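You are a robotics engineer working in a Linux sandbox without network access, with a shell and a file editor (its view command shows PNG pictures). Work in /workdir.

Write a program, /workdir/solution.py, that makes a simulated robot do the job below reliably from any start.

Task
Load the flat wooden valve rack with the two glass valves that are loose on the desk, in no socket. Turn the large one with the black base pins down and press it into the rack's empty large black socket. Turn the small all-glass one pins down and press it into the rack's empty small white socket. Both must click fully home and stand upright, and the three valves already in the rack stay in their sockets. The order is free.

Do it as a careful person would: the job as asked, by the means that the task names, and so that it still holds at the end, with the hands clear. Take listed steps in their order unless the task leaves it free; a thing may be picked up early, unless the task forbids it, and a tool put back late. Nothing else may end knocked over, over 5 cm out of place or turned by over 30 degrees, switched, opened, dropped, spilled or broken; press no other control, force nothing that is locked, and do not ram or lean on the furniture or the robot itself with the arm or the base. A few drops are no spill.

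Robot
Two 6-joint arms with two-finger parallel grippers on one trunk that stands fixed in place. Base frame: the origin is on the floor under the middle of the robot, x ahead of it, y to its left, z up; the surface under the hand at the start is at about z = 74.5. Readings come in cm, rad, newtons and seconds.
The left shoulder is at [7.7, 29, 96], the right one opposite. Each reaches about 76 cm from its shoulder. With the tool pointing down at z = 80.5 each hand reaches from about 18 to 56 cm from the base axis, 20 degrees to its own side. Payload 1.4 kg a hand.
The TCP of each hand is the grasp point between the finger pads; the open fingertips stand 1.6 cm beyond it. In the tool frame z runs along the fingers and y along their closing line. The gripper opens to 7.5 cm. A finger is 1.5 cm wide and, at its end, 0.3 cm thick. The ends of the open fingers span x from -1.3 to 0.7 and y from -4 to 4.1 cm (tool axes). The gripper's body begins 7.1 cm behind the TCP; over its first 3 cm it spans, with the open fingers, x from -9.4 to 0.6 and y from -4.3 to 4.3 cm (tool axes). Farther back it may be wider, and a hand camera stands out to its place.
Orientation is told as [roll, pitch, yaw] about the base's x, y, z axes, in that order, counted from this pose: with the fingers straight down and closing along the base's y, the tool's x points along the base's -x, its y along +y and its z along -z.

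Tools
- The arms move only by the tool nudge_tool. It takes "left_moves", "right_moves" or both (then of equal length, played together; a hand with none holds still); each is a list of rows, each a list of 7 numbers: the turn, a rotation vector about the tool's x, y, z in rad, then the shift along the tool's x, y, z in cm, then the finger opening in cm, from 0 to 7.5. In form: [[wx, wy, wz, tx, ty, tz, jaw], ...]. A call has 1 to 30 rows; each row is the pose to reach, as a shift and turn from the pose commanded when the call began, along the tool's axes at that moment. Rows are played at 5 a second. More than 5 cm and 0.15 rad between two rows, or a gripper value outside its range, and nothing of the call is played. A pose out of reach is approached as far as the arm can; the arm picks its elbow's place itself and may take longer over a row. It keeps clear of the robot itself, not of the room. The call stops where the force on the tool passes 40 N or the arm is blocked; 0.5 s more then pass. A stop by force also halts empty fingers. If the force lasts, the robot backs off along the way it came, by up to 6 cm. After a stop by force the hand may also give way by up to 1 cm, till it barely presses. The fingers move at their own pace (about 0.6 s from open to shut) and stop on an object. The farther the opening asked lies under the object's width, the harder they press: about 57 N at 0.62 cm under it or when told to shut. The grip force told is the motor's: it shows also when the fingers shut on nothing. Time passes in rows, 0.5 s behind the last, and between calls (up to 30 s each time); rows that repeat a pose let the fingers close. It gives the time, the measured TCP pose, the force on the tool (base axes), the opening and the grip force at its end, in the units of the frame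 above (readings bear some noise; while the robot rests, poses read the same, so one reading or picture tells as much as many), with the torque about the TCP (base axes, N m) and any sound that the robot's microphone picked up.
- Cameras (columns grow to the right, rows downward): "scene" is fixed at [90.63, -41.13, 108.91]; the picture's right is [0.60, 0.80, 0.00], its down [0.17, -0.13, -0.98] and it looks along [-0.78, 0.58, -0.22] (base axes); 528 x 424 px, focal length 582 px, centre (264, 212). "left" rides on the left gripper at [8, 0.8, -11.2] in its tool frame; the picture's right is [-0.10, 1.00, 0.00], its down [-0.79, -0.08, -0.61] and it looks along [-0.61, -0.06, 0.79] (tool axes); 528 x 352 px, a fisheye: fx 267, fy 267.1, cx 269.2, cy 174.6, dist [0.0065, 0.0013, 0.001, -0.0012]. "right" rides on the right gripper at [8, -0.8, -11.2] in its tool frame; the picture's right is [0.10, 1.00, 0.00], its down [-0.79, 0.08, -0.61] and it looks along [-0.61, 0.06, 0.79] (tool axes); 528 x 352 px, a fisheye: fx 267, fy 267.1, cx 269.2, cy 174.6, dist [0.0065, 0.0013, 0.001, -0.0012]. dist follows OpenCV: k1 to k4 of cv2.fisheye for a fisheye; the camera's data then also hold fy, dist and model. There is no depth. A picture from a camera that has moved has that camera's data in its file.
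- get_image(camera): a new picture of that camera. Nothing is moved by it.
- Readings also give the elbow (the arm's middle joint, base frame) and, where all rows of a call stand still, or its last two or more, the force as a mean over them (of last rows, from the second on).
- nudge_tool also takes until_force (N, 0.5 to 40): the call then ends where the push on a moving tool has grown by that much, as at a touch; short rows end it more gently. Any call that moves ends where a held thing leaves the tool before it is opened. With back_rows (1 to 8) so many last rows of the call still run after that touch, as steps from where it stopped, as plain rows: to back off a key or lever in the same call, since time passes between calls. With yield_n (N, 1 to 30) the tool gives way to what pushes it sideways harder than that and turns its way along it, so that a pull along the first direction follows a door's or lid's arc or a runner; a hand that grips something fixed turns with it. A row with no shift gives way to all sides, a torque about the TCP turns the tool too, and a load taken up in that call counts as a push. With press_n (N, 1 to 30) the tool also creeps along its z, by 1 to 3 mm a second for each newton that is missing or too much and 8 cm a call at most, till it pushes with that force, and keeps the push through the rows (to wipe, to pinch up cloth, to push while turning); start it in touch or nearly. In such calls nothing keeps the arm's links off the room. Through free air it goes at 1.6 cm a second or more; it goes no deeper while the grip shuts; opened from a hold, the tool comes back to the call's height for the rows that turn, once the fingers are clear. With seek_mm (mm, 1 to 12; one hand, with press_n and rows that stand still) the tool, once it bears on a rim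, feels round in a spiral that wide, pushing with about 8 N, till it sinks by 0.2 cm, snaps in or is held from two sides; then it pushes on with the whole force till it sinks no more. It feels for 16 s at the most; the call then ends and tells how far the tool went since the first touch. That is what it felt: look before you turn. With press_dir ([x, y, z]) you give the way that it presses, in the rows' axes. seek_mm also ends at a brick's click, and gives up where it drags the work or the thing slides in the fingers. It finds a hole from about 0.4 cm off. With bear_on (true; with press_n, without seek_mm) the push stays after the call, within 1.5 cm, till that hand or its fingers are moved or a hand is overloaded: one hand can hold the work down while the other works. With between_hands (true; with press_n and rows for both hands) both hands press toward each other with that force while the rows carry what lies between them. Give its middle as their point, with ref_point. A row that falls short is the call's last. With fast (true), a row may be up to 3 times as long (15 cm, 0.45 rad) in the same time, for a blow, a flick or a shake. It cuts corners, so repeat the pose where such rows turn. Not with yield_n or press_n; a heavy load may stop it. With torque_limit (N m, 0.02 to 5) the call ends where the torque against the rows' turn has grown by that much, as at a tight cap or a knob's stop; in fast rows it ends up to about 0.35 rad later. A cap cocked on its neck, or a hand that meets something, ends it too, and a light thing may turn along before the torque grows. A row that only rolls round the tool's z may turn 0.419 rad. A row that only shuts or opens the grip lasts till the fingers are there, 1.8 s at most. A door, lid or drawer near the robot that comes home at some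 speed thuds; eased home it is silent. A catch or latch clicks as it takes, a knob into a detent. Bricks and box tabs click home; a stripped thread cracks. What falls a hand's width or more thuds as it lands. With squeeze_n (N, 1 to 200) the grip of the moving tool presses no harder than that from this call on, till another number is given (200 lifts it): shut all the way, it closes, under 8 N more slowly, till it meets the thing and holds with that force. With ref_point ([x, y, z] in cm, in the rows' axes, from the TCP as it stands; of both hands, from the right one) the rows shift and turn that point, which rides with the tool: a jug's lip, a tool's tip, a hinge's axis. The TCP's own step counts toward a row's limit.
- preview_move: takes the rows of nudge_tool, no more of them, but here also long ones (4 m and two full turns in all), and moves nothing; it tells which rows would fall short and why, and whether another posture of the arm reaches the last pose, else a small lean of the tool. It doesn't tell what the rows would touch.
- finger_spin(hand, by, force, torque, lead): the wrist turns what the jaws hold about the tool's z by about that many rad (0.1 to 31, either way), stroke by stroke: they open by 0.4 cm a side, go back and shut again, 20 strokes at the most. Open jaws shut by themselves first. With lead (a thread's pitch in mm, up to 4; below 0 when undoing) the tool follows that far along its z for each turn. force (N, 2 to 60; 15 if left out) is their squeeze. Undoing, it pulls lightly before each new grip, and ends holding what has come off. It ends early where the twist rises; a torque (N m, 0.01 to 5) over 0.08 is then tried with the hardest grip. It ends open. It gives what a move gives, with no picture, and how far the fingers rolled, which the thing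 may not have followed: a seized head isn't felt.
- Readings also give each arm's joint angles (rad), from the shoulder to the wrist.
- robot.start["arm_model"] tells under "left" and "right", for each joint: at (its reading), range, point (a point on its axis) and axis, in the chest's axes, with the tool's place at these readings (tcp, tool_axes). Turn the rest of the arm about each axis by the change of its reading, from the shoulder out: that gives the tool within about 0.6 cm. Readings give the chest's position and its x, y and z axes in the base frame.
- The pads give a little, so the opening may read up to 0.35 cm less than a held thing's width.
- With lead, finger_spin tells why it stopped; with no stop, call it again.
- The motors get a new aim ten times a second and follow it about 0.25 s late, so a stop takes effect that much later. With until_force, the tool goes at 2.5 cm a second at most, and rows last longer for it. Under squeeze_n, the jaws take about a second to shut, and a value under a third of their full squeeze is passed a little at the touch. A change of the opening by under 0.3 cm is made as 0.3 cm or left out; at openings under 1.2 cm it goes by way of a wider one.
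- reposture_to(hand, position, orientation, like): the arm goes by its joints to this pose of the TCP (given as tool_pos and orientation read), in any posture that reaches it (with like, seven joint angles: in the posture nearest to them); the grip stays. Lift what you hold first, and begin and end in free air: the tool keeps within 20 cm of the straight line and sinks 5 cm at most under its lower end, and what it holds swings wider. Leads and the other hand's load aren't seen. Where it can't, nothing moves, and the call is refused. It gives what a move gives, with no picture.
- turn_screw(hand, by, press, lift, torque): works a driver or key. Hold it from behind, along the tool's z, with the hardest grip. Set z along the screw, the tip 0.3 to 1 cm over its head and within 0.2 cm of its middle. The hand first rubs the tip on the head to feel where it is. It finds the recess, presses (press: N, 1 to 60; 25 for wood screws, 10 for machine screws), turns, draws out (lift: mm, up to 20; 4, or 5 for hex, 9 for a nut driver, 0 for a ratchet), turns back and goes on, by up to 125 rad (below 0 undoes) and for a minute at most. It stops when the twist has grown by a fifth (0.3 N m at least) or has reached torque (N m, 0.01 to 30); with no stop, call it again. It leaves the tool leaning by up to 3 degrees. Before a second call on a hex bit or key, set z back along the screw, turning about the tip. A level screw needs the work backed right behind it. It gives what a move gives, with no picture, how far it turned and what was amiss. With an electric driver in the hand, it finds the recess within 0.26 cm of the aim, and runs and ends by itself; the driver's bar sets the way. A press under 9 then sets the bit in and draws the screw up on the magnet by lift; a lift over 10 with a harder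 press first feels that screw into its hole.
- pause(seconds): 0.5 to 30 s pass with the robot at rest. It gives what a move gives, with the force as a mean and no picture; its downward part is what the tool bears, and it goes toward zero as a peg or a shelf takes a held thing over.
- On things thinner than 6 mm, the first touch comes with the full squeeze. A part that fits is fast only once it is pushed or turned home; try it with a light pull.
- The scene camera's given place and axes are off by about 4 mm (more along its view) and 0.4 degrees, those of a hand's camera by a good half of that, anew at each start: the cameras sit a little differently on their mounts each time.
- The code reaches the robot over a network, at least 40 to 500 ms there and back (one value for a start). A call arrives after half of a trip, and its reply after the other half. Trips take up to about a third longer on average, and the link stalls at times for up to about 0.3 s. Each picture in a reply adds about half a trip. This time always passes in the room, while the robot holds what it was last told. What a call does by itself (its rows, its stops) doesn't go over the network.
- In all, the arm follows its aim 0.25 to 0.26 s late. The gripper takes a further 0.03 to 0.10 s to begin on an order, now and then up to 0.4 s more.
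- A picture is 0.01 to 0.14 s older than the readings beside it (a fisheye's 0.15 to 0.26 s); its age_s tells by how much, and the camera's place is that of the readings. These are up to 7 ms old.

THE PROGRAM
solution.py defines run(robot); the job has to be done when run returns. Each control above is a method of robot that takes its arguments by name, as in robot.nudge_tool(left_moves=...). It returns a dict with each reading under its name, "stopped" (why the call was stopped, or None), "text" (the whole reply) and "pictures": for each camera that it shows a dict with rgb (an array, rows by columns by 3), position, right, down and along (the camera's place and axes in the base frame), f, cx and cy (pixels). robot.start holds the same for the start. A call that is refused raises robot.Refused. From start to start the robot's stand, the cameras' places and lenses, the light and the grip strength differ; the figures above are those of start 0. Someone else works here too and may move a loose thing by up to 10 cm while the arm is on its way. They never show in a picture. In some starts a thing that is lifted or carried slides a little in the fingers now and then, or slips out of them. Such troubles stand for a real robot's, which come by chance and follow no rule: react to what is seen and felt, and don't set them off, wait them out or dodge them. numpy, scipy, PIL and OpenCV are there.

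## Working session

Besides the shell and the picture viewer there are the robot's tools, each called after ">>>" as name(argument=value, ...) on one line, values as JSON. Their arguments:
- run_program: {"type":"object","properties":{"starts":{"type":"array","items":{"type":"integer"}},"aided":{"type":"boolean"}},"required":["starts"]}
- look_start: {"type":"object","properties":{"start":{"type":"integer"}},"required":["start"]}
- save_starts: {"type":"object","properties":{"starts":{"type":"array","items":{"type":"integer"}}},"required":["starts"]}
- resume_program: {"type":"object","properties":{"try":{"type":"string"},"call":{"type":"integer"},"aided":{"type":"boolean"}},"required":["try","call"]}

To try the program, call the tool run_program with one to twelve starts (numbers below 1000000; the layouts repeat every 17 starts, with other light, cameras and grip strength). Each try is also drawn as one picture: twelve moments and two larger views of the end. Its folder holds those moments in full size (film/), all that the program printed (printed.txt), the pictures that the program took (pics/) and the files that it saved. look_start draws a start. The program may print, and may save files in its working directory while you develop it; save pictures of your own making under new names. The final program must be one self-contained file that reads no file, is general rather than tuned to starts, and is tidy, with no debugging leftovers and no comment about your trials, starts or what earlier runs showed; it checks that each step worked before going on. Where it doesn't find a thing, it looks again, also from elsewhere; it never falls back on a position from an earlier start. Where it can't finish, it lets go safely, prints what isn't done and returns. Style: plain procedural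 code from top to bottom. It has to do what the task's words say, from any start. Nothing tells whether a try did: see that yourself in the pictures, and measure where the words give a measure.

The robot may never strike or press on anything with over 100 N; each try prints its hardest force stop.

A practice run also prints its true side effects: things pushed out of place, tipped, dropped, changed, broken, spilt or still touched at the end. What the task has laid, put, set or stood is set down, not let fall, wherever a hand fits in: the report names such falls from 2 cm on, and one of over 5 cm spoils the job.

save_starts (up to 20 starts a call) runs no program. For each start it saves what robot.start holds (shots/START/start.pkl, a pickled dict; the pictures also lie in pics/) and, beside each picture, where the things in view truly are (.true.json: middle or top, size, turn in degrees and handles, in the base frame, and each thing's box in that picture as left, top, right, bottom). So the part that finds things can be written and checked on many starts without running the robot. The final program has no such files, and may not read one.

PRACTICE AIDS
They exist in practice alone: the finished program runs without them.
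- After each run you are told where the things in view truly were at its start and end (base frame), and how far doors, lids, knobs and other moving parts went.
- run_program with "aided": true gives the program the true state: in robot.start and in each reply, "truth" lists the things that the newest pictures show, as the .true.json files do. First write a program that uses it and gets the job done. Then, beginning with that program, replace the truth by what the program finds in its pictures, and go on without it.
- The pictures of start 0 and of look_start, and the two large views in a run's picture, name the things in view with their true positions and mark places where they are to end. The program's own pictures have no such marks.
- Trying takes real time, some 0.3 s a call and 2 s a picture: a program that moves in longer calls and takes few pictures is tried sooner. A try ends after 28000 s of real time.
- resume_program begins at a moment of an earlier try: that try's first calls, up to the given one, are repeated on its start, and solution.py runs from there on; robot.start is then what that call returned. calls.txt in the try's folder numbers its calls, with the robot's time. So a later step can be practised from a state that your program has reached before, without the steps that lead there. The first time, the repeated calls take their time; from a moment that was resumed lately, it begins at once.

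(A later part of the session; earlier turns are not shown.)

```bash
cd /workdir; mkdir -p v; cat > mont.py <<'E'
import pickle,numpy as np,cv2,sys
for c in ['scene','left','right']:
  for k,rng in enumerate([range(0,9),range(9,17)]):
    ims=[]
    for s in rng:
        d=pickle.load(open(f'shots/{s}/start.pkl','rb'))
        im=d['pictures'][c]['rgb'][:,:,::-1].copy()
        cv2.putText(im,str(s),(5,25),0,0.8,(0,255,0),2)
        ims.append(im)
    while len(ims)<9: ims.append(np.zeros_like(ims[0]))
    cv2.imwrite(f'v/m_{c}{k}.png',np.vstack([np.hstack(ims[i*3:i*3+3]) for i in range(3)]))
E
python3 mont.py
```

```text
(no output)
```

View /workdir/v/m_scene0.png

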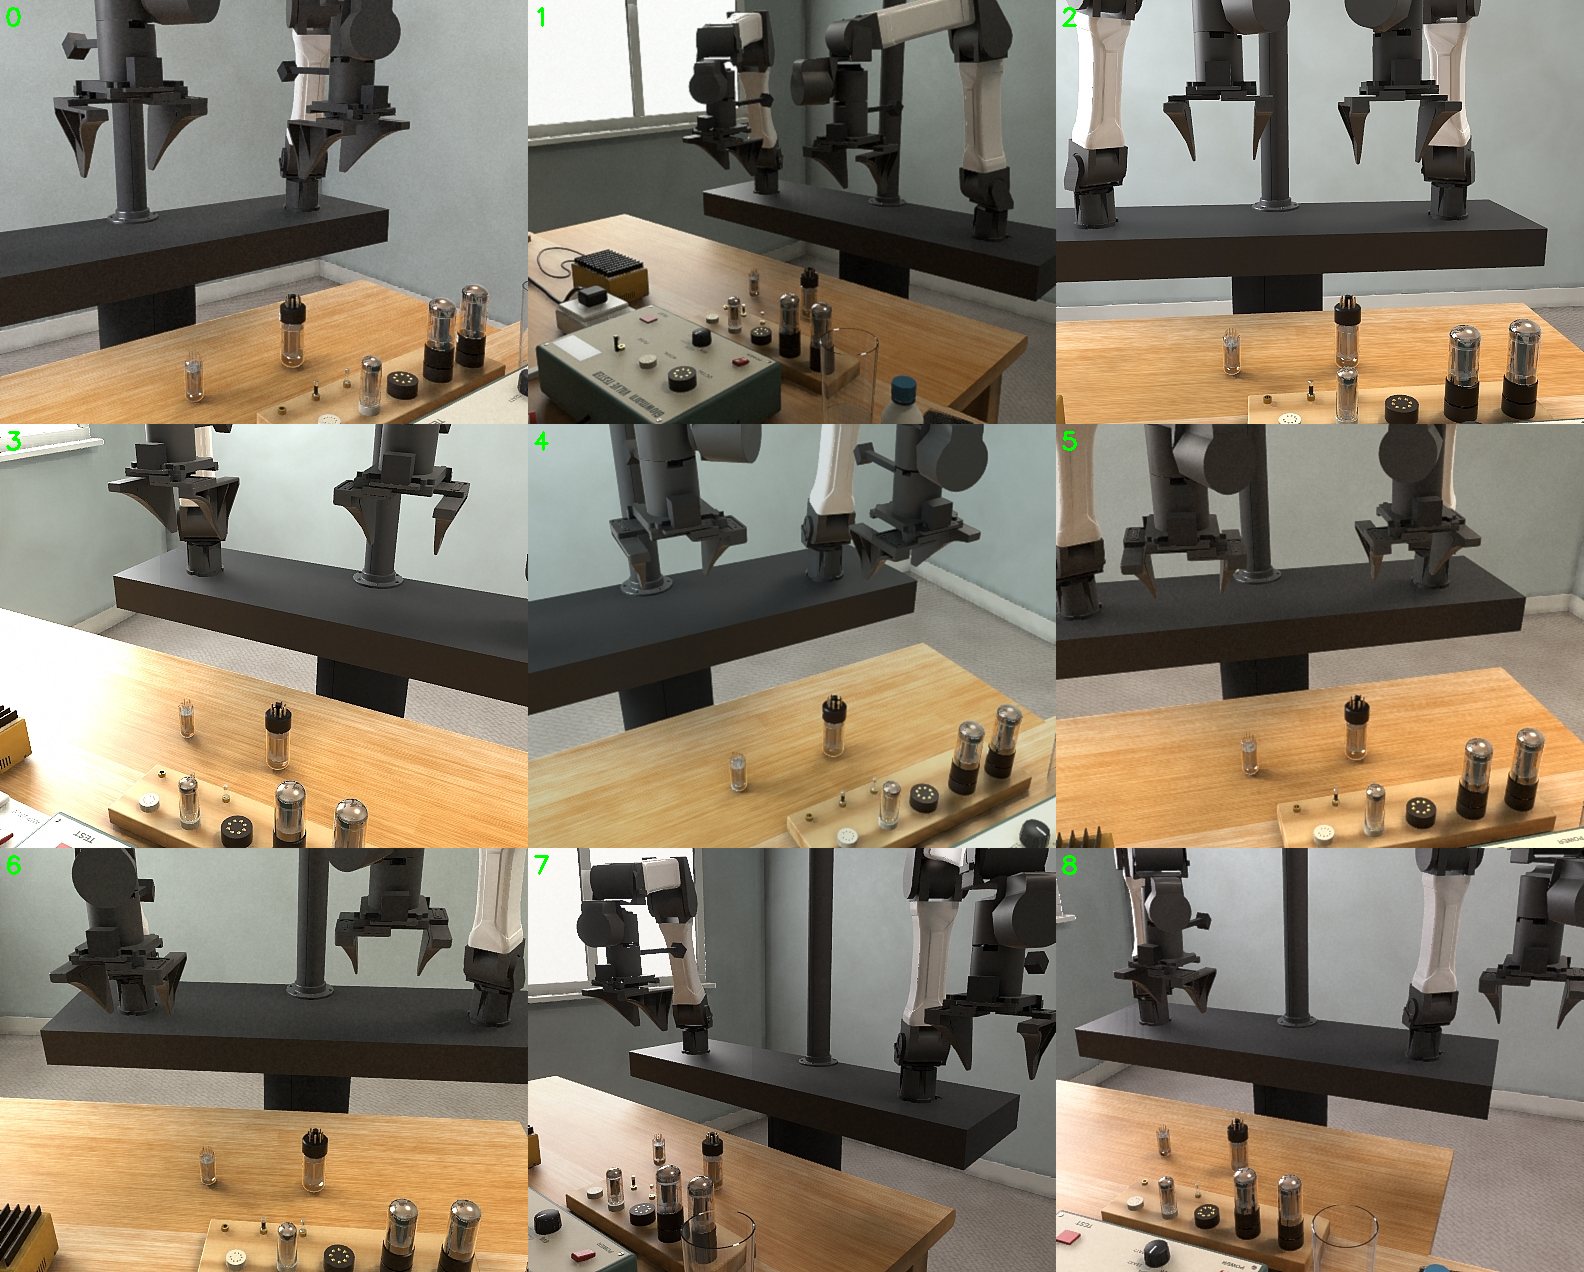

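View /workdir/v/m_left0.png

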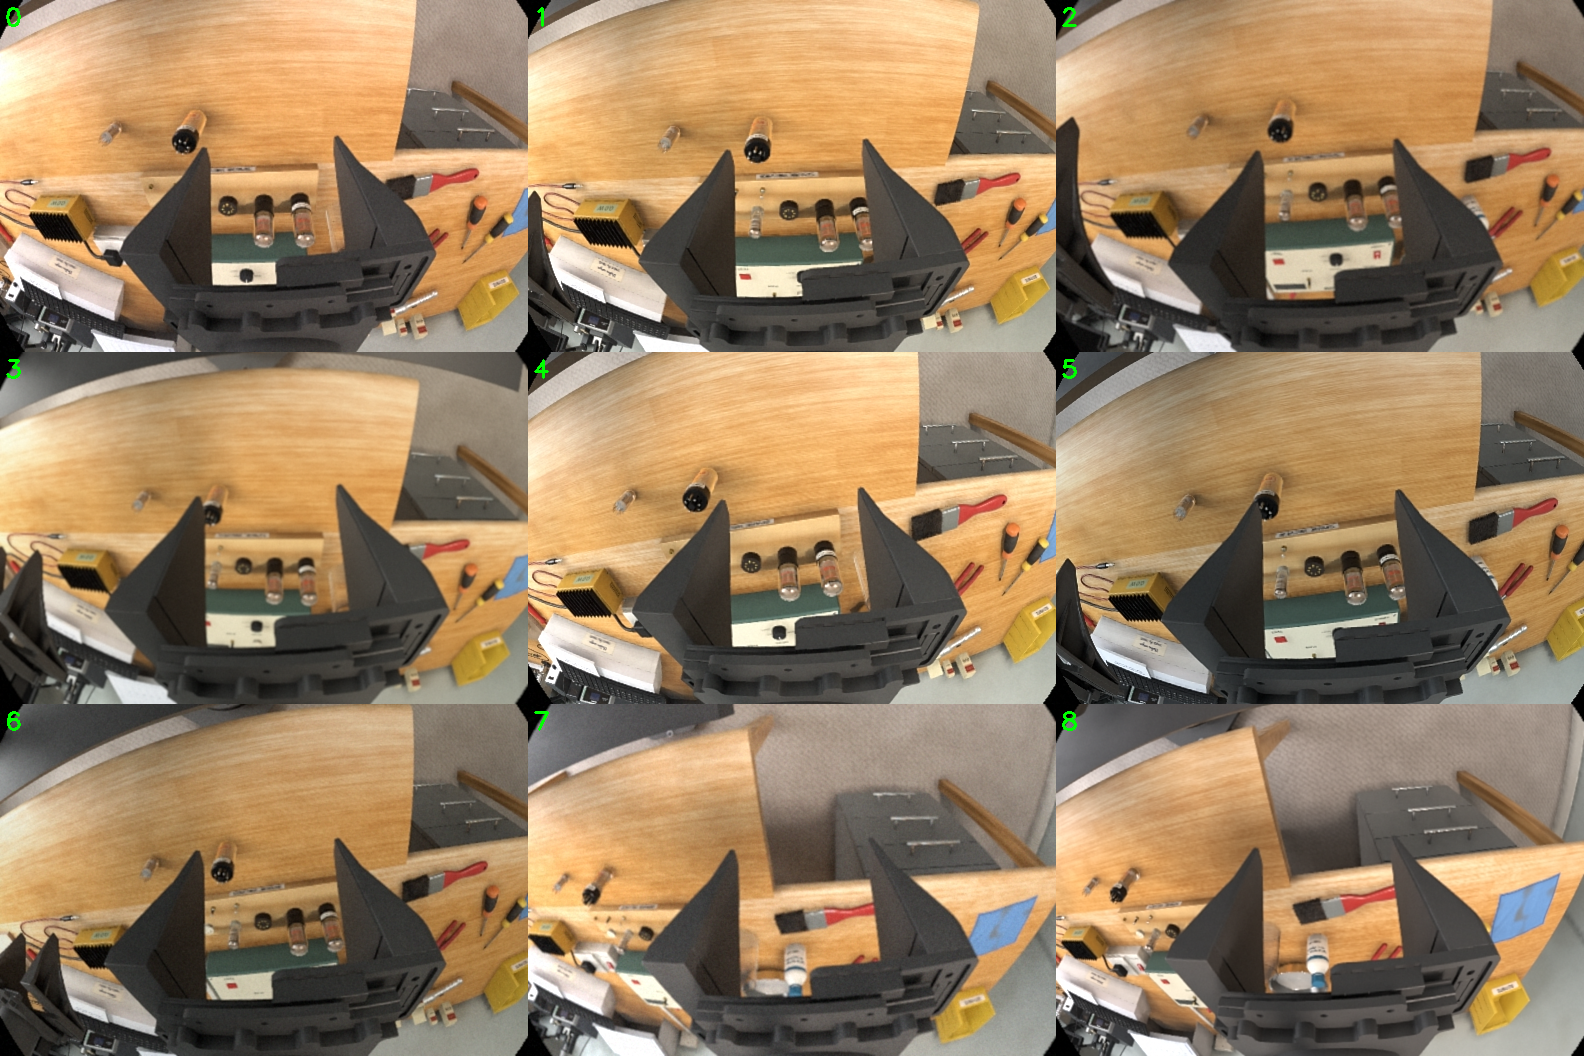

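```bash
cd /workdir; mkdir -p src; cat > src/kin.py <<'E'
import numpy as np
from scipy.spatial.transform import Rotation as Rot
from scipy.optimize import least_squares
import pickle
DOWN=np.diag([-1.0,1.0,-1.0])
def rv(v): return Rot.from_rotvec(v).as_matrix()
def lg(R): return Rot.from_matrix(R).as_rotvec()
def Rz(a): return rv([0,0,a])
def Ry(a): return rv([0,a,0])
def Rx(a): return rv([a,0,0])
def load(s=0): return pickle.load(open(f'/workdir/shots/{s}/start.pkl','rb'))
IDX=[0,1,3,4,5,6]
def fk(m,q,chest=np.array([0,0,96.0]),pts=False):
    R=np.eye(3);t=np.zeros(3);P=[];A=[]
    for i,k in enumerate(IDX):
        a=np.array(m['axis'][k]);a=a/np.linalg.norm(a);p=np.array(m['point'][k])
        P.append(R@p+t+chest);A.append(R@a)
        Q=rv(a*(q[i]-m['at'][k]))
        t=t+R@(p-Q@p);R=R@Q
    T=np.array(m['tool_axes']).T
    u,_,v=np.linalg.svd(T);T=u@v
    if pts: return R@T,R@np.array(m['tcp'])+t+chest,np.array(P),np.array(A)
    return R@T,R@np.array(m['tcp'])+t+chest
def ik(m,R,p,q0=None):
    lo=np.array([m['range'][k][0] for k in IDX]);hi=np.array([m['range'][k][1] for k in IDX])
    q=np.array([m['at'][k] for k in IDX]) if q0 is None else np.array(q0,float)
    for it in range(60):
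        Rq,pq,P,A=fk(m,q,pts=True)
        e=np.r_[(p-pq)/20,lg(R@Rq.T)]
        if np.linalg.norm(e)<1e-4: break
        J=np.vstack([np.cross(A,pq-P).T/20,A.T])
        dq=np.linalg.solve(J.T@J+1e-3*np.eye(6),J.T@e)
        n=np.abs(dq).max()
        if n>0.4: dq*=0.4/n
        q=np.clip(q+dq,lo,hi)
    return q,np.linalg.norm(e),min((q-lo).min(),(hi-q).min())
E
cat > t1.py <<'E'
import sys;sys.path.insert(0,'src')
from kin import *
np.set_printoptions(precision=2,suppress=True,linewidth=150)
d=load(0);M=d['arm_model']
def tool(yaw,beta): return Rz(np.radians(yaw))@Ry(-np.radians(beta))@DOWN
print(tool(0,30))
for name,hand,ps in [('octal','left',[(53,5,84.5),(53,15,84.5)]),('octal','right',[(53,5,84.5),(53,15,84.5)]),('noval','right',[(53.5,-6,81.5),(53.5,4,81.5)]),('noval','left',[(53.5,-6,81.5),(53.5,4,81.5)]),('pickL','left',[(38,2,81),(38,12,81)]),('pickL','right',[(38,2,81),(38,12,81)]),('pickS','left',[(38,-12,78.5),(38,-2,78.5)]),('pickS','right',[(38,-12,78.5),(38,-2,78.5)])]:
  for p in ps:
    print(name,hand,p)
    for beta in [0,15,30,45]:
        s=''
        for yaw in range(-150,151,15):
            q,e,mg=ik(M[hand],tool(yaw,beta),np.array(p,float))
            s+='  . ' if e>2e-3 else '%4d'%(mg*57.3)
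        print('  b%2d'%beta,s)
print('     ',''.join('%4d'%y for y in range(-150,151,15)))
E
python3 t1.py
```

```text
[[-0.87  0.    0.5 ]
 [ 0.    1.    0.  ]
 [-0.5   0.   -0.87]]
octal left (53, 5, 84.5)
  b 0    0  .   .   .   .   .   .   .   .   .   .   .   .   .   .   .    4  .   .   .   . 
  b15   .   .   .   .   .   11  17  20  21  21  18  13  .   .   .   .   .   .   .   .   . 
  b30   .   .   .    8  28  41  50  55  57  56  52  44  32  15  .   .   .   .   .   .   . 
  b45   .   .   .   14  43  52  62  73  77  77  65  55  47  23  .   .   .   .   .   .   . 
octal left (53, 15, 84.5)
  b 0   .    5  18  14  10   3  .   .   .   .   .   .   .    6  11  15  15  .   .   .   . 
  b15   .   .    9  15  21  26  30  33  35  35  34  32  28  24  19  13   7  .   .   .   . 
  b30   .   .   .   13  28  41  51  59  63  64  62  56  48  37  23   7  .   .   .   .   . 
  b45   .   .   .    7  34  47  55  65  66  65  67  61  52  45  25  .   .   .   .   .   . 
octal right (53, 5, 84.5)
  b 0   .   .   .   .   .   .   .   .   .   .   .   .   .   .   .   .   .   .   .   .   . 
  b15   .   .   .   .   .   .   .   .   .   .   .   .   .   .   .   .   .   .   .   .   . 
  b30   .   .   .   .   .   .   .   .   .   .   21  37  42  42  36  16  .   .   .   .   . 
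  b45   .   .   .   .   .   .   .   .   .   45  59  68  70  70  68  58  42  .   .   .   . 
octal right (53, 15, 84.5)
  b 0   .   .   .   .   .   .   .   .   .   .   .   .   .   .   .   .   .   .   .   .   . 
  b15   .   .   .   .   .   .   .   .   .   .   .   .   .   .   .   .   .   .   .   .   . 
  b30   .   .   .   .   .   .   .   .   .   .   .   .   .   .   .   .   .   .   .   .   . 
  b45   .   .   .   .   .   .   .   .   .   .   .   11  37  41  35  .   .   .   .   .   . 
noval right (53.5, -6, 81.5)
  b 0   .   .   .   .    5   6  .   .   .   .   .   .   .   .   .   .   .   .   .   10  . 
  b15   .   .   .   .   .   .   .    7  17  22  26  28  29  27  25  20  13  .   .   .   . 
  b30   .   .   .   .   .   .   .   23  38  50  57  62  63  60  55  45  33  15  .   .   . 
  b45   .   .   .   .   .   .   .   31  48  55  66  76  75  72  61  52  45  18  .   .   . 
noval right (53.5, 4, 81.5)
  b 0   .   .   .   .   .   .   .   .   .   .   .   .   .   .   .   .   .   .   .   .   . 
  b15   .   .   .   .   .   .   .   .   .   .   .   .   .   .   .   .   .   .   .   .   . 
  b30   .   .   .   .   .   .   .   .   .   .   35  44  48  48  43  31  .   .   .   .   . 
  b45   .   .   .   .   .   .   .   .   .   51  60  66  68  68  66  57  46  .   .   .   . 
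noval left (53.5, -6, 81.5)
  b 0   .   .   .   .   .   .   .   .   .   .   .   .   .   .   .   .   .   .   .   .   . 
  b15   .   .   .   .   .   .   .   .   .   .   .   .   .   .   .   .   .   .   .   .   . 
  b30   .   .   .   .   .   .   32  38  38  33  .   .   .   .   .   .   .   .   .   .   . 
  b45   .   .   .   .   40  58  63  65  65  63  59  41  .   .   .   .   .   .   .   .   . 
noval left (53.5, 4, 81.5)
  b 0    0  .   .   .   .   .   .   .   .   .   .   .   .   .   .   .    3  .   .   .   . 
  b15   .   .   .   .   .   .   18  22  23  22  19  11  .   .   .   .   .   .   .   .   . 
  b30   .   .   .   10  31  44  54  59  61  60  55  46  34  16  .   .   .   .   .   .   . 
  b45   .   .   .   18  46  53  62  74  76  76  64  54  47  24  .   .   .   .   .   .   . 
pickL left (38, 2, 81)
  b 0   14  30  34  33  31  29  28  28  28  29  30  32  33  35  22   7  .   .   .   .   . 
  b15    8  23  39  43  47  50  53  53  53  52  49  45  41  31  16   0  .   .   .   .   . 
  b30    0  16  33  51  63  65  62  61  62  64  67  58  42  25   8  .   .   .   .   .   . 
  b45   .    7  27  44  50  51  46  44  45  48  55  47  38  17  .   .   .   .   .   .   . 
pickL left (38, 12, 81)
  b 0    3  19  34  42  41  40  39  39  38  38  39  40  41  42  35  20   4  .   .   .   . 
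  b15   .   11  27  42  52  55  58  60  61  60  58  56  52  44  28  13  .   .   .   .   . 
  b30   .    2  19  36  53  53  49  46  46  46  49  53  55  37  20   4  .   .   .   .   . 
  b45   .   .    8  29  45  43  36  31  30  31  35  42  45  30  10  .   .   .   .   .   . 
pickL right (38, 2, 81)
  b 0   .   .   .   .   .    3  18  31  29  26  24  23  21  21  21  23  24  26  29  31  18
  b15   .   .   .   .   .   .   12  27  35  40  44  47  49  49  49  47  44  40  35  27  12
  b30   .   .   .   .   .   .    4  21  38  52  62  70  70  69  70  70  62  52  38  21   4
  b45   .   .   .   .   .   .   .   12  33  46  53  57  53  51  53  57  53  46  33  12  . 
pickL right (38, 12, 81)
  b 0   .   .   .   .   .   .    9   9  .   .   .   .   .   .   .   .   .   .   .   .    8
  b15   .   .   .   .   .   .   .   .    7  16  22  27  30  31  31  30  27  22  16   8  . 
  b30   .   .   .   .   .   .   .   .   11  30  44  54  61  64  64  61  54  44  31  12  . 
  b45   .   .   .   .   .   .   .   .    9  40  49  58  69  74  74  69  58  50  41  10  . 
pickS left (38, -12, 78.5)
  b 0   14  .   .   .   .   .   .   .   .   .   .   .   .   14   9  .   .   .   .   .   . 
  b15    4  14  21  27  31  34  36  36  34  31  27  21  14   4  .   .   .   .   .   .   . 
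  b30   .   17  35  48  58  65  68  68  65  58  48  34  17  .   .   .   .   .   .   .   . 
  b45   .   15  44  50  58  69  73  73  69  58  49  44  14  .   .   .   .   .   .   .   . 
pickS left (38, -2, 78.5)
  b 0   18  33  33  31  29  27  26  25  26  27  29  31  33  33  18   3  .   .   .   .   . 
  b15   12  27  40  44  48  51  53  54  53  51  48  44  40  27  12  .   .   .   .   .   . 
  b30    4  21  38  56  65  71  68  68  68  71  65  56  38  21   4  .   .   .   .   .   . 
  b45   .   12  33  46  53  56  52  50  52  56  53  46  33  12  .   .   .   .   .   .   . 
pickS right (38, -12, 78.5)
  b 0   .   .   .   .    4  20  35  47  46  44  43  43  43  43  44  45  46  47  34  19   3
  b15   .   .   .   .   .   13  28  44  57  61  62  62  61  62  62  60  57  42  27  11  . 
  b30   .   .   .   .   .    4  20  37  55  51  47  45  44  45  47  51  53  36  19   2  . 
  b45   .   .   .   .   .   .   10  30  45  41  34  30  29  30  34  41  45  29   8  .   . 
pickS right (38, -2, 78.5)
  b 0   .   .   .   .   .    7  22  37  38  36  34  33  32  32  33  34  35  37  39  30  14
  b15   .   .   .   .   .    0  16  31  46  50  54  56  58  58  57  55  52  48  39  23   8
  b30   .   .   .   .   .   .    8  25  42  60  66  62  60  60  61  64  64  51  33  16   0
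  b45   .   .   .   .   .   .   .   17  38  47  54  47  44  43  45  50  50  44  27   7  . 
      -150-135-120-105 -90 -75 -60 -45 -30 -15   0  15  30  45  60  75  90 105 120 135 150
```

```bash
cd /workdir; cat > src/base.py <<'E'
import pickle, time
import numpy as np, cv2
from scipy.spatial.transform import Rotation as Rot
np.set_printoptions(precision=2,suppress=True,linewidth=160)
DOWN=np.diag([-1.0,1.0,-1.0])
def rv(v): return Rot.from_rotvec(v).as_matrix()
def lg(R): return Rot.from_matrix(R).as_rotvec()
def Rz(a): return rv([0,0,a])
def Ry(a): return rv([0,a,0])
def Rx(a): return rv([a,0,0])
def tool(yaw,beta): return Rz(np.radians(yaw))@Ry(-np.radians(beta))@DOWN
S={'jaw':{'left':7.5,'right':7.5},'n':0}
def pose(h,r=None):
    r=r or S['r']
    return Rot.from_euler('xyz',r[h+'_orientation']).as_matrix()@DOWN,np.array(r[h+'_tool_pos'],float)
def note(r):
    if 'left_tool_pos' in r: S['r']=r
    return r
def goto(robot,h,R,p,jaw=None,step=3.0,turn=0.12,hold=0,**kw):
    R0,p0=pose(h)
    if jaw is not None: S['jaw'][h]=jaw
    w=lg(R0.T@R);t=R0.T@(np.array(p,float)-p0)
    n=int(max(1,np.ceil(np.linalg.norm(t)/step),np.ceil(np.linalg.norm(w)/turn)))
    n=min(n,30-hold)
    rows=[[*(w*k/n),*(t*k/n),S['jaw'][h]] for k in list(range(1,n+1))+[n]*hold]
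    r=note(robot.nudge_tool(**{h+'_moves':[[float(x) for x in q] for q in rows]},**kw))
    R1,p1=pose(h)
    print('goto',h,'t=%.1f'%r['clock'],'err',p1-p,np.degrees(lg(R1@R.T)),'F',r[h+'_wrist_force'],'jaw',r[h+'_opening'],r[h+'_gripper_force'],r['stopped'],list(r.get('pictures',{})))
    return r
def shot(robot,c,tag):
    r=robot.get_image(camera=c)
    S['n']+=1
    d=dict(r['pictures'][c]);d['read']={k:v for k,v in S['r'].items() if k not in('pictures','arm_model')};d['truth']=r.get('truth');d['cam']=c
    pickle.dump(d,open('s%02d_%s_%s.pkl'%(S['n'],c,tag),'wb'))
    return d
E
cat > e1.py <<'E'
def run(robot):
    note(robot.start)
    T={t['name']:t for t in robot.start['truth']}
    print(robot.start['truth'][:2])
    big=np.array(T['power valve']['centre']);sm=np.array(T['driver valve']['centre'])
    oc=np.array(T['right octal rack socket']['centre']);nv=np.array(T['right noval rack socket']['centre'])
    t0=time.time()
    r=goto(robot,'left',tool(0,0),[30,32,100])
    print(r['text'],time.time()-t0)
    r=robot.get_image(camera='right');print(r['text'],list(r),time.time()-t0)
    goto(robot,'right',tool(0,0),[big[0]+5,big[1],88])
    goto(robot,'right',tool(0,0),[big[0]+5,big[1],88])
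    shot(robot,'right','big_top')
    goto(robot,'right',tool(30,30),[big[0],big[1],88])
    shot(robot,'right','big_side')
    goto(robot,'right',tool(0,-15),[sm[0]+2,sm[1],86])
    goto(robot,'right',tool(0,-15),[sm[0]+2,sm[1],80])
    shot(robot,'right','sm_top')
    goto(robot,'right',tool(0,0),[sm[0]+2,sm[1],90])
    goto(robot,'right',tool(15,30),[nv[0],nv[1],88])
    goto(robot,'right',tool(15,30),[nv[0],nv[1],82])
    shot(robot,'right','nv')
    goto(robot,'right',tool(15,30),[nv[0]-3,nv[1],92])
    goto(robot,'right',tool(0,0),[30,-25,100])
    goto(robot,'left',tool(-20,30),[oc[0]-3,oc[1],94])
    shot(robot,'left','rack')
    goto(robot,'left',tool(-20,30),[oc[0]-2,oc[1],88])
    shot(robot,'left','oc')
    shot(robot,'scene','oc')
    print(time.time()-t0)
E
cat src/base.py e1.py > solution.py
```

```text
(no output)
```

>>> run_program(starts=[0], aided=true)

```text
start 0: the program ran to its end; ended at 32 s after 21 calls; force stops 0; side effects: none; picture: runs/003_start0/film.png
truly, at the start (base frame, cm): right octal rack socket middle [53.0, 5.0, 77.5], turned -90.0 degrees; right noval rack socket middle [53.5, -6.0, 77.1], turned -90.0 degrees; power valve middle [38.0, 2.0, 79.2], turned -90.0 degrees; driver valve middle [38.0, -12.0, 77.3], turned -90.0 degrees; spare rectifier valve middle [53.0, 11.0, 81.5], turned -90.0 degrees; spare power valve middle [53.0, 17.0, 81.7], turned -90.0 degrees; glass fuse middle [48.7, 1.0, 77.9], turned -90.0 degrees; blackened fuse middle [48.7, -3.5, 77.9], turned -90.0 degrees; valve rack middle [51.5, 5.0, 75.6], turned -90.0 degrees; spare preamp valve middle [53.5, -0.5, 79.8], turned -90.0 degrees; glass beaker middle [58.0, 25.5, 80.0], turned -90.0 degrees; valve type knob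 middle [66.1, 7.0, 82.9], turned to -0.0 degrees (shut -50.0, open 100.0); dummy load middle [55.7, -34.0, 78.1], turned -90.0 degrees; lid middle [62.5, 36.0, 85.3], turned -80.0 degrees; speaker plug middle [47.8, -42.0, 75.2], turned -177.0 degrees; amplifier plug middle [65.5, -22.8, 79.3], turned -90.0 degrees
truly, at the end (base frame, cm): right octal rack socket middle [53.0, 5.0, 77.5], turned -90.0 degrees; right noval rack socket middle [53.5, -6.0, 77.1], turned -90.0 degrees; spare rectifier valve middle [53.0, 11.0, 81.5], turned -90.0 degrees; spare preamp valve middle [53.5, -0.5, 79.8], turned -90.0 degrees; glass fuse middle [48.7, 1.0, 77.9], turned -90.0 degrees; valve rack middle [51.5, 5.0, 75.6], turned -90.0 degrees; spare power valve middle [53.0, 17.0, 81.7], turned -90.0 degrees; blackened fuse middle [48.7, -3.5, 77.9], turned -90.0 degrees; valve type knob middle [66.1, 7.0, 82.9], turned to -0.0 degrees (shut -50.0, open 100.0); power valve middle [38.0, 2.0, 79.2], turned -90.0 degrees; valve tester switch middle [66.4, 15.0, 82.3], turned to -12.0 degrees (shut -12.0, open 12.0); test button middle [66.7, -4.5, 82.2], slid to -0.0 (shut 0.0, open 0.2); valve tester middle [72.0, 4.5, 78.2], turned -90.0 degrees; glass beaker middle [58.0, 25.5, 80.0], turned -90.0 degrees; driver valve middle [38.0, -12.0, 77.3], turned -90.0 degrees; bench outlet switch middle [65.9, -15.0, 78.4], turned to -12.0 degrees (shut -12.0, open 12.0)
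truly, parts that move: valve type knob turns from -50 (shut) to 100 (open) degrees: -0 at the start, -0 to -0 on the way, -0 at the end; test button slides from 0 (shut) to 2 (open) mm: -0 at the start, -0 to -0 on the way, -0 at the end; bench outlet switch turns from -12 (shut) to 12 (open) degrees: -12 at the start, -12 to -12 on the way, -12 at the end; valve tester switch turns from -12 (shut) to 12 (open) degrees: -12 at the start, -12 to -12 on the way, -12 at the end
[{'name': 'right octal rack socket', 'centre': [53.0, 5.0, 77.5], 'size': [3.3, 3.3, 1.6], 'yaw': -90.0, 'tilt': 0, 'foot_top_z': [76.7, 78.3]}, {'name': 'right noval rack socket', 'centre': [53.5, -6.0, 77.1], 'size': [2.2, 2.2, 0.9], 'yaw': -90.0, 'tilt': 0, 'foot_top_z': [76.7, 77.6]}]
goto left t=2.2 err [ 0.03 -0.02 -0.12] [ 0.    0.23 -0.11] F [6.1, 1.5, 2.3] jaw 7.5 0.1 None []
clock: 2.2
left_tool_pos: [30.03, 31.98, 99.88]
left_orientation: [0.0, 0.004, -0.002]
left_wrist_force: [6.1, 1.5, 2.3]
left_wrist_torque: [-0.07, 0.04, -0.06]
left_opening: 7.5
left_gripper_force: 0.1
left_joint angles: [-0.068, 0.052, 0.0, 1.698, 1.395, 1.571, -0.07]
left_elbow: [9.4, 30.19, 122.42]
right_tool_pos: [29.43, -15.71, 100.85]
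right_orientation: [0.009, 0.0, 0.0]
right_wrist_force: [0.0, -0.6, -0.9]
right_wrist_torque: [0.04, 0.01, 0.03]
right_opening: 7.5
right_gripper_force: 0.0
right_joint angles: [0.471, 0.157, 0.0, 1.543, 1.438, 1.564, 0.471]
right_elbow: [11.4, -27.2, 122.11]
left joints allow a turn about the tool's z of: [2.094, -2.269]
chest position: [0.0, -0.0, 95.99]
chest axes: [[1.0, 0.0, 0.0], [0.0, 1.0, 0.0], [0.0, 0.0, 1.0]] 1.5016553401947021
taken ['stopped', 'text', 'taken', 'truth', 'pictures'] 2.9530045986175537
goto right t=5.5 err [-1.32 -1.68  1.54] [ 0.69 -0.29  0.17] F [-10.5, -8.3, -2.6] jaw 7.5 0.0 None []
goto right t=6.6 err [-1.17 -1.47  1.32] [ 0.92 -0.51  0.23] F [-6.1, -7.5, -0.8] jaw 7.5 0.2 None []
goto right t=9.6 err [-0.09 -0.09 -0.9 ] [-1.05  1.02 -0.6 ] F [6.8, 5.9, 0.6] jaw 7.5 0.0 None []
goto right t=12.7 err [0.1  0.14 0.64] [ 0.18 -1.48  0.99] F [-4.1, -1.7, -0.5] jaw 7.5 0.0 None []
goto right t=14.2 err [0.08 0.17 0.28] [ 0.39 -0.1  -0.33] F [1.6, 1.0, 1.4] jaw 7.5 0.0 None []
goto right t=16.6 err [-0.05 -0.18 -0.97] [-0.11  1.2  -0.29] F [6.9, 2.5, 0.9] jaw 7.5 0.0 None []
goto right t=18.7 err [-0.2  -0.21  0.83] [ 0.16 -0.04 -0.65] F [-10.1, -6.1, -1.1] jaw 7.5 0.0 None []
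goto right t=20.2 err [0.52 0.18 0.5 ] [ 0.23 -0.85  0.13] F [-2.2, -1.4, 2.8] jaw 7.5 0.1 None []
goto right t=22.5 err [-0.3  -0.18 -1.81] [-0.84  1.35  0.68] F [-1.1, -1.0, -2.6] jaw 7.5 0.2 None []
goto right t=25.4 err [0.06 0.31 0.44] [-0.   -1.32 -0.17] F [-0.2, 1.8, -0.2] jaw 7.5 0.1 None []
goto left t=28.8 err [-0.14  0.16  0.44] [-0.36 -0.26  0.09] F [-8.5, 6.9, -3.3] jaw 7.5 0.0 None []
goto left t=30.9 err [ 0.1  -0.17  0.4 ] [-0.05 -0.43 -0.05] F [-0.5, -0.5, 2.2] jaw 7.5 0.1 None []
28.204506635665894
```

```bash
cd /workdir; ls runs/003_start0 runs/003_start0/pics; cat runs/003_start0/calls.txt | head -8; cat > view.py <<'E'
import sys,pickle,cv2,numpy as np
# view.py out scale ncols file[:x0,y0,x1,y1] ...
out,sc,nc=sys.argv[1],float(sys.argv[2]),int(sys.argv[3]);ims=[]
for a in sys.argv[4:]:
    f,_,c=a.partition(':')
    im=pickle.load(open(f,'rb'))['rgb'][:,:,::-1] if f.endswith('pkl') else cv2.imread(f)
    if c:
        x0,y0,x1,y1=map(int,c.split(','));im=im[y0:y1,x0:x1]
    ims.append(cv2.resize(im,None,fx=sc,fy=sc,interpolation=cv2.INTER_CUBIC))
H=max(i.shape[0] for i in ims);W=max(i.shape[1] for i in ims)
ims=[cv2.copyMakeBorder(i,0,H-i.shape[0]+2,0,W-i.shape[1]+2,0) for i in ims]
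while len(ims)%nc: ims.append(np.zeros_like(ims[0]))
cv2.imwrite('v/'+out+'.png',np.vstack([np.hstack(ims[i:i+nc]) for i in range(0,len(ims),nc)]))
E
python3 view.py a 1.4 2 runs/003_start0/s0[1-6]*.pkl
```

```text
runs/003_start0:
calls.txt
film
film.png
pics
printed.txt
s01_right_big_top.pkl
s02_right_big_side.pkl
s03_right_sm_top.pkl
s04_right_nv.pkl
s05_left_rack.pkl
s06_left_oc.pkl
s07_scene_oc.pkl
solution.py

runs/003_start0/pics:
000_left.json
000_left.png
000_right.json
000_right.png
000_scene.json
000_scene.png
002_right.json
002_right.png
006_right.json
006_right.png
008_right.json
008_right.png
012_right.json
012_right.png
017_right.json
017_right.png
022_left.json
022_left.png
025_left.json
025_left.png
026_scene.json
026_scene.png
1 2.2 s nudge_tool
2 2.6 s get_image
3 5.5 s nudge_tool
4 6.6 s nudge_tool
5 7.0 s get_image
6 9.6 s nudge_tool
7 10.1 s get_image
8 12.7 s nudge_tool
```

View /workdir/v/a.png

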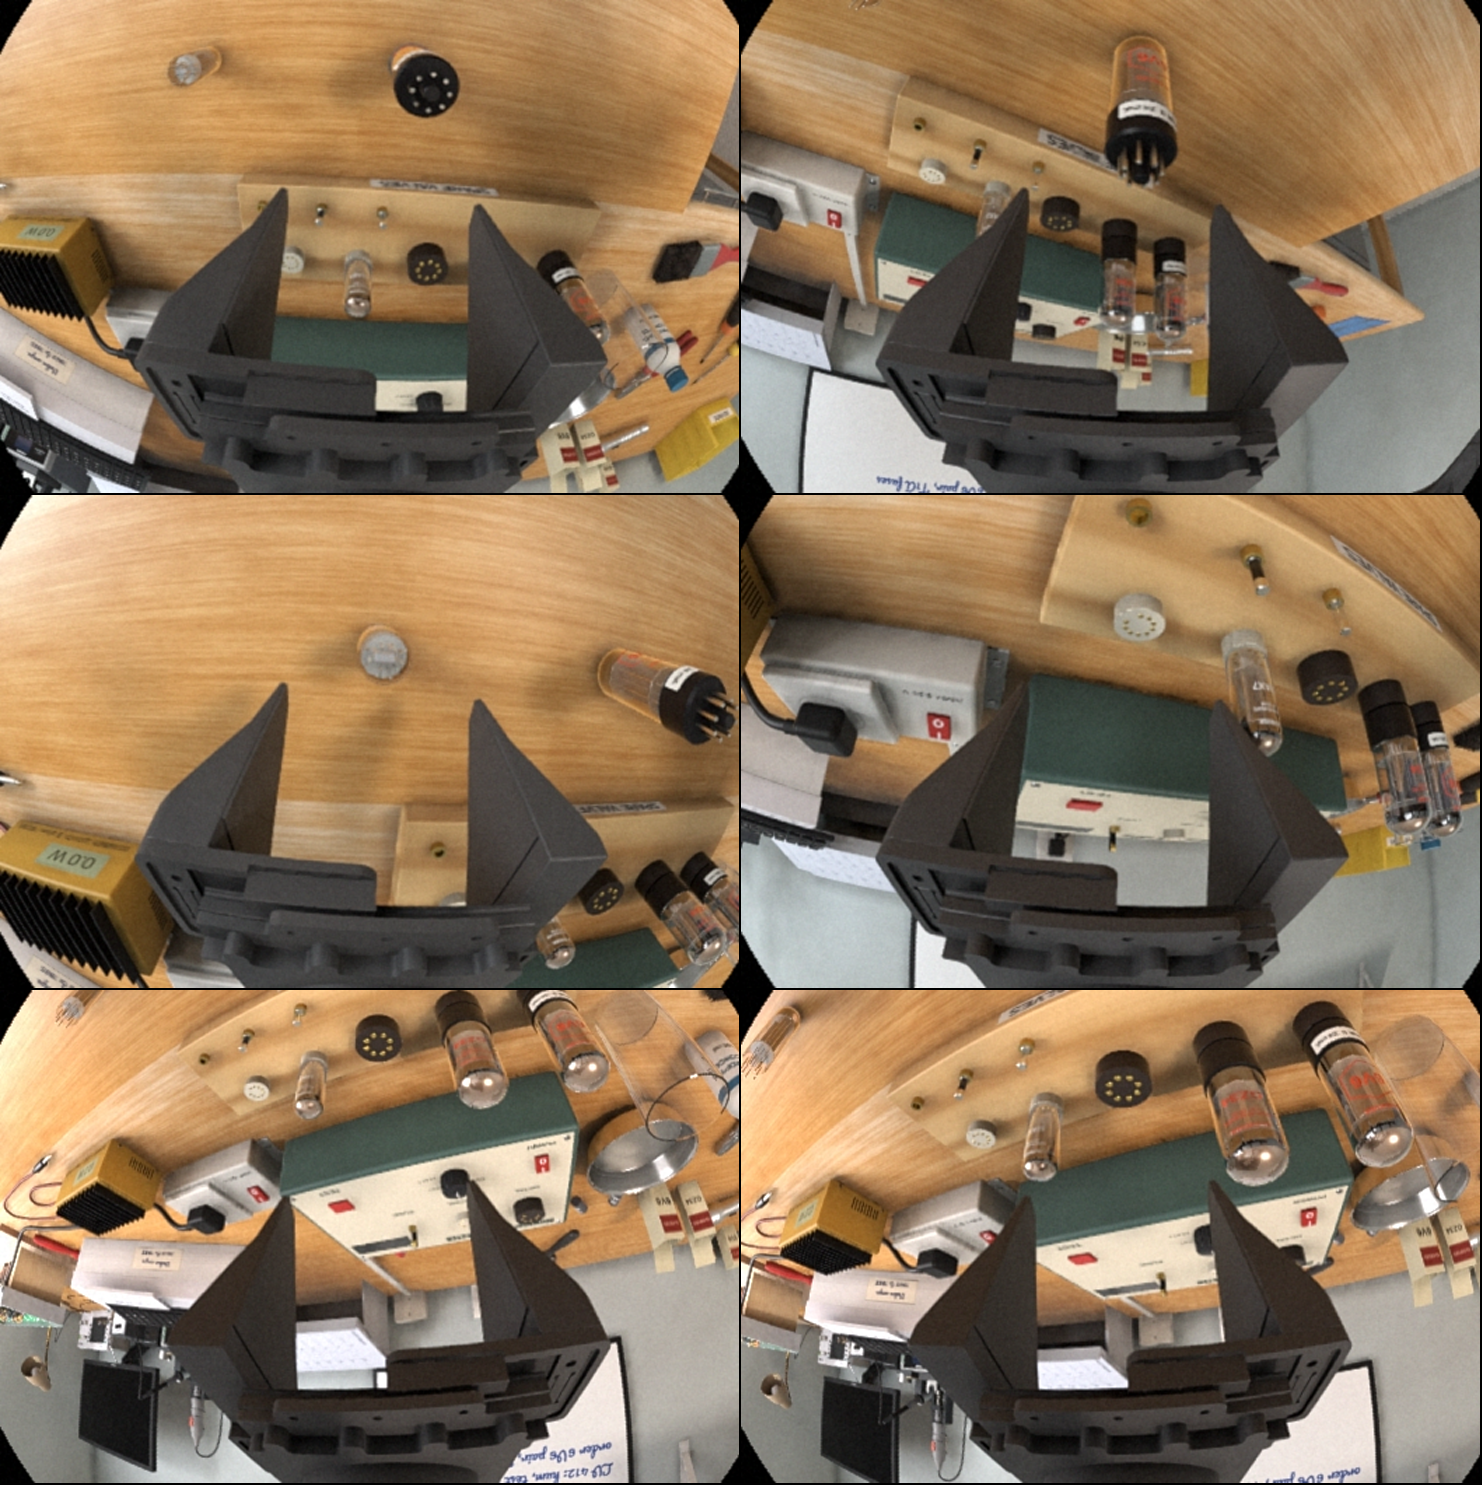

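```bash
cd /workdir; R=runs/003_start0; python3 view.py a 5 3 $R/s01*:260,15,350,105 $R/s02*:240,50,330,140 $R/s03*:230,70,320,160 $R/s04*:240,45,330,135 $R/s06*:228,15,318,105 $R/s01*:260,145,350,235
```

```text
[ WARN:0@0.008] global loadsave.cpp:275 findDecoder imread_('runs/003_start0/s01*'): can't open/read file: check file path/integrity
Traceback (most recent call last):
  File "/workdir/view.py", line 8, in <module>
    x0,y0,x1,y1=map(int,c.split(','));im=im[y0:y1,x0:x1]
                                         ~~^^^^^^^^^^^^^
TypeError: 'NoneType' object is not subscriptable
```

View /workdir/v/a.png

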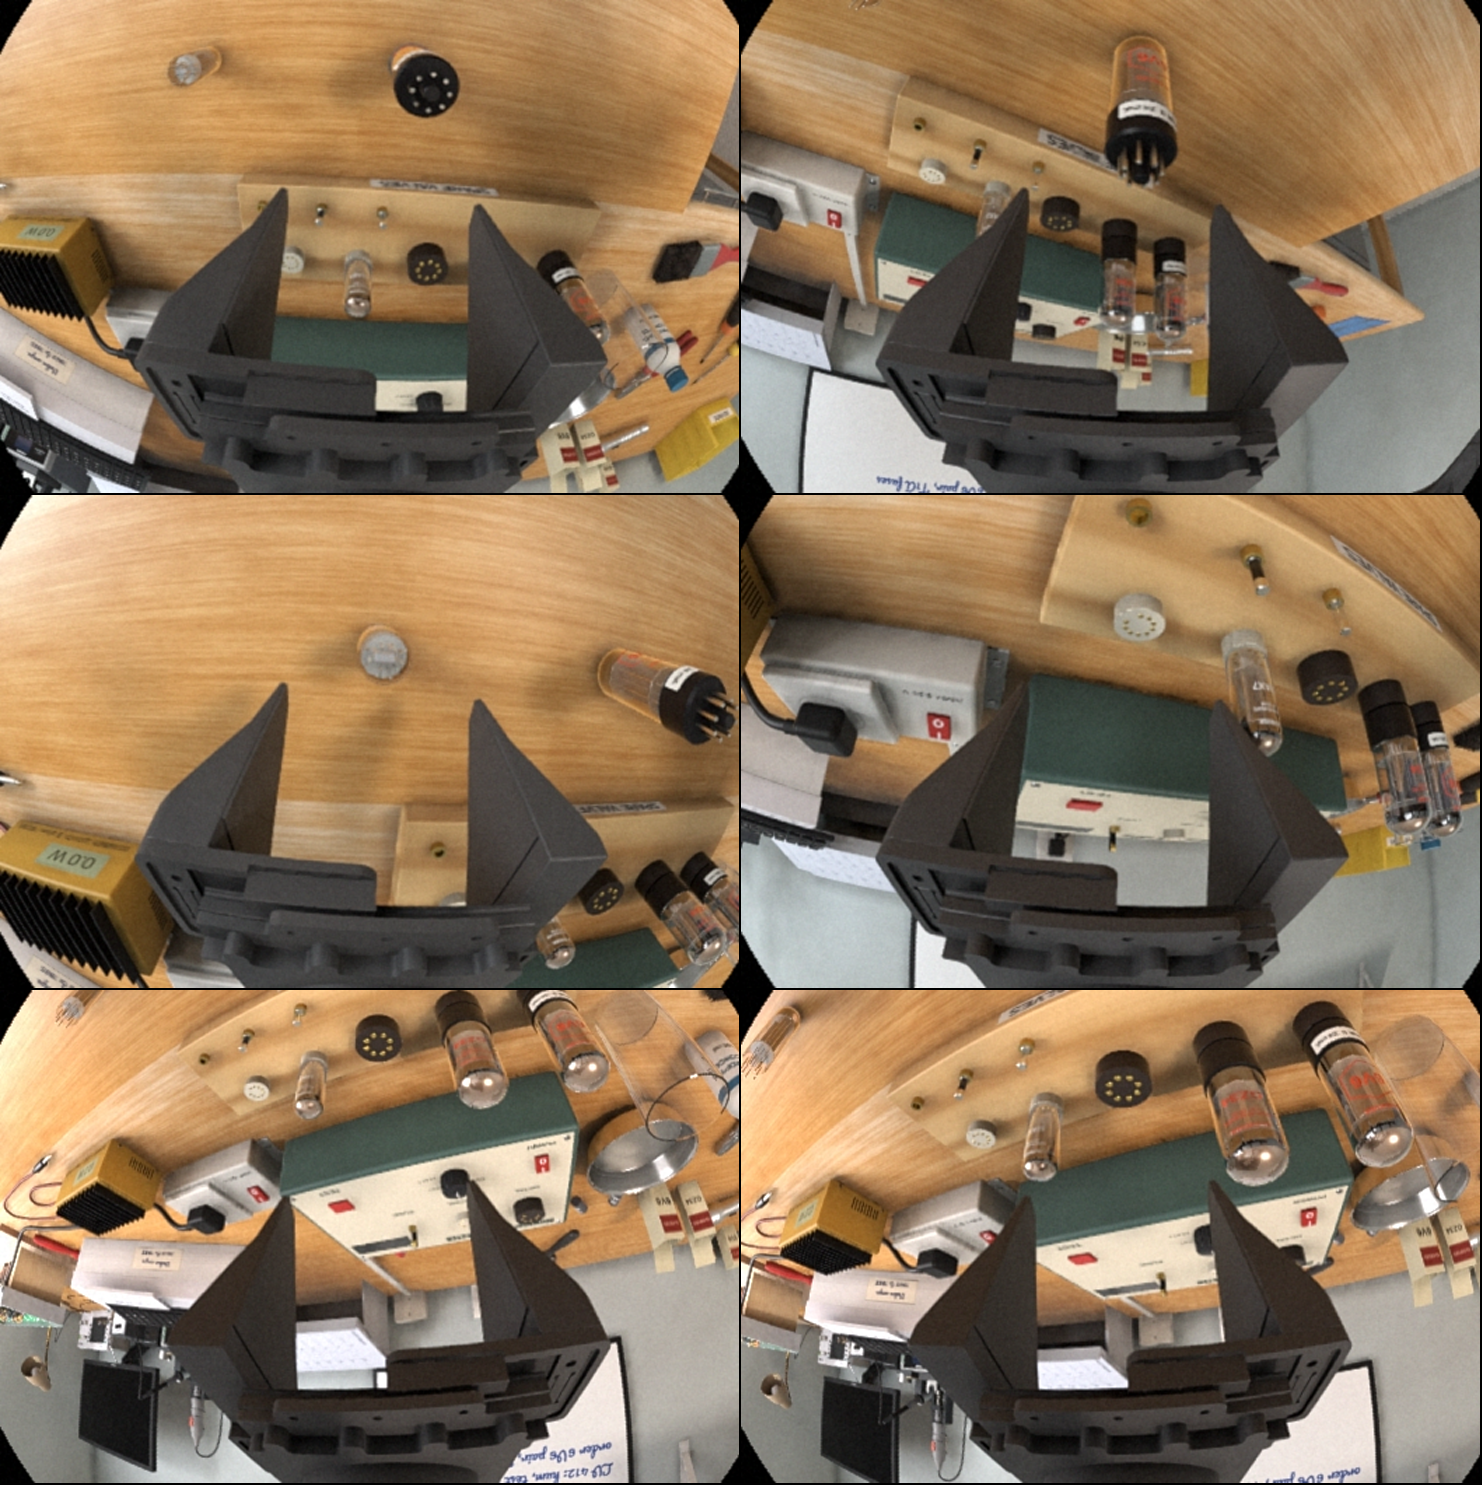

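```bash
cd /workdir; sed -i "s/    f,_,c=a.partition(':')/    f,_,c=a.partition(':');f=sorted(__import__('glob').glob(f))[0]/" view.py; R=runs/003_start0; python3 view.py a 4.5 3 "$R/s01*:260,15,350,105" "$R/s02*:240,50,330,140" "$R/s03*:230,70,320,160" "$R/s04*:240,45,330,135" "$R/s06*:228,15,318,105" "$R/s01*:260,145,350,235" && echo ok
```

```text
ok
```

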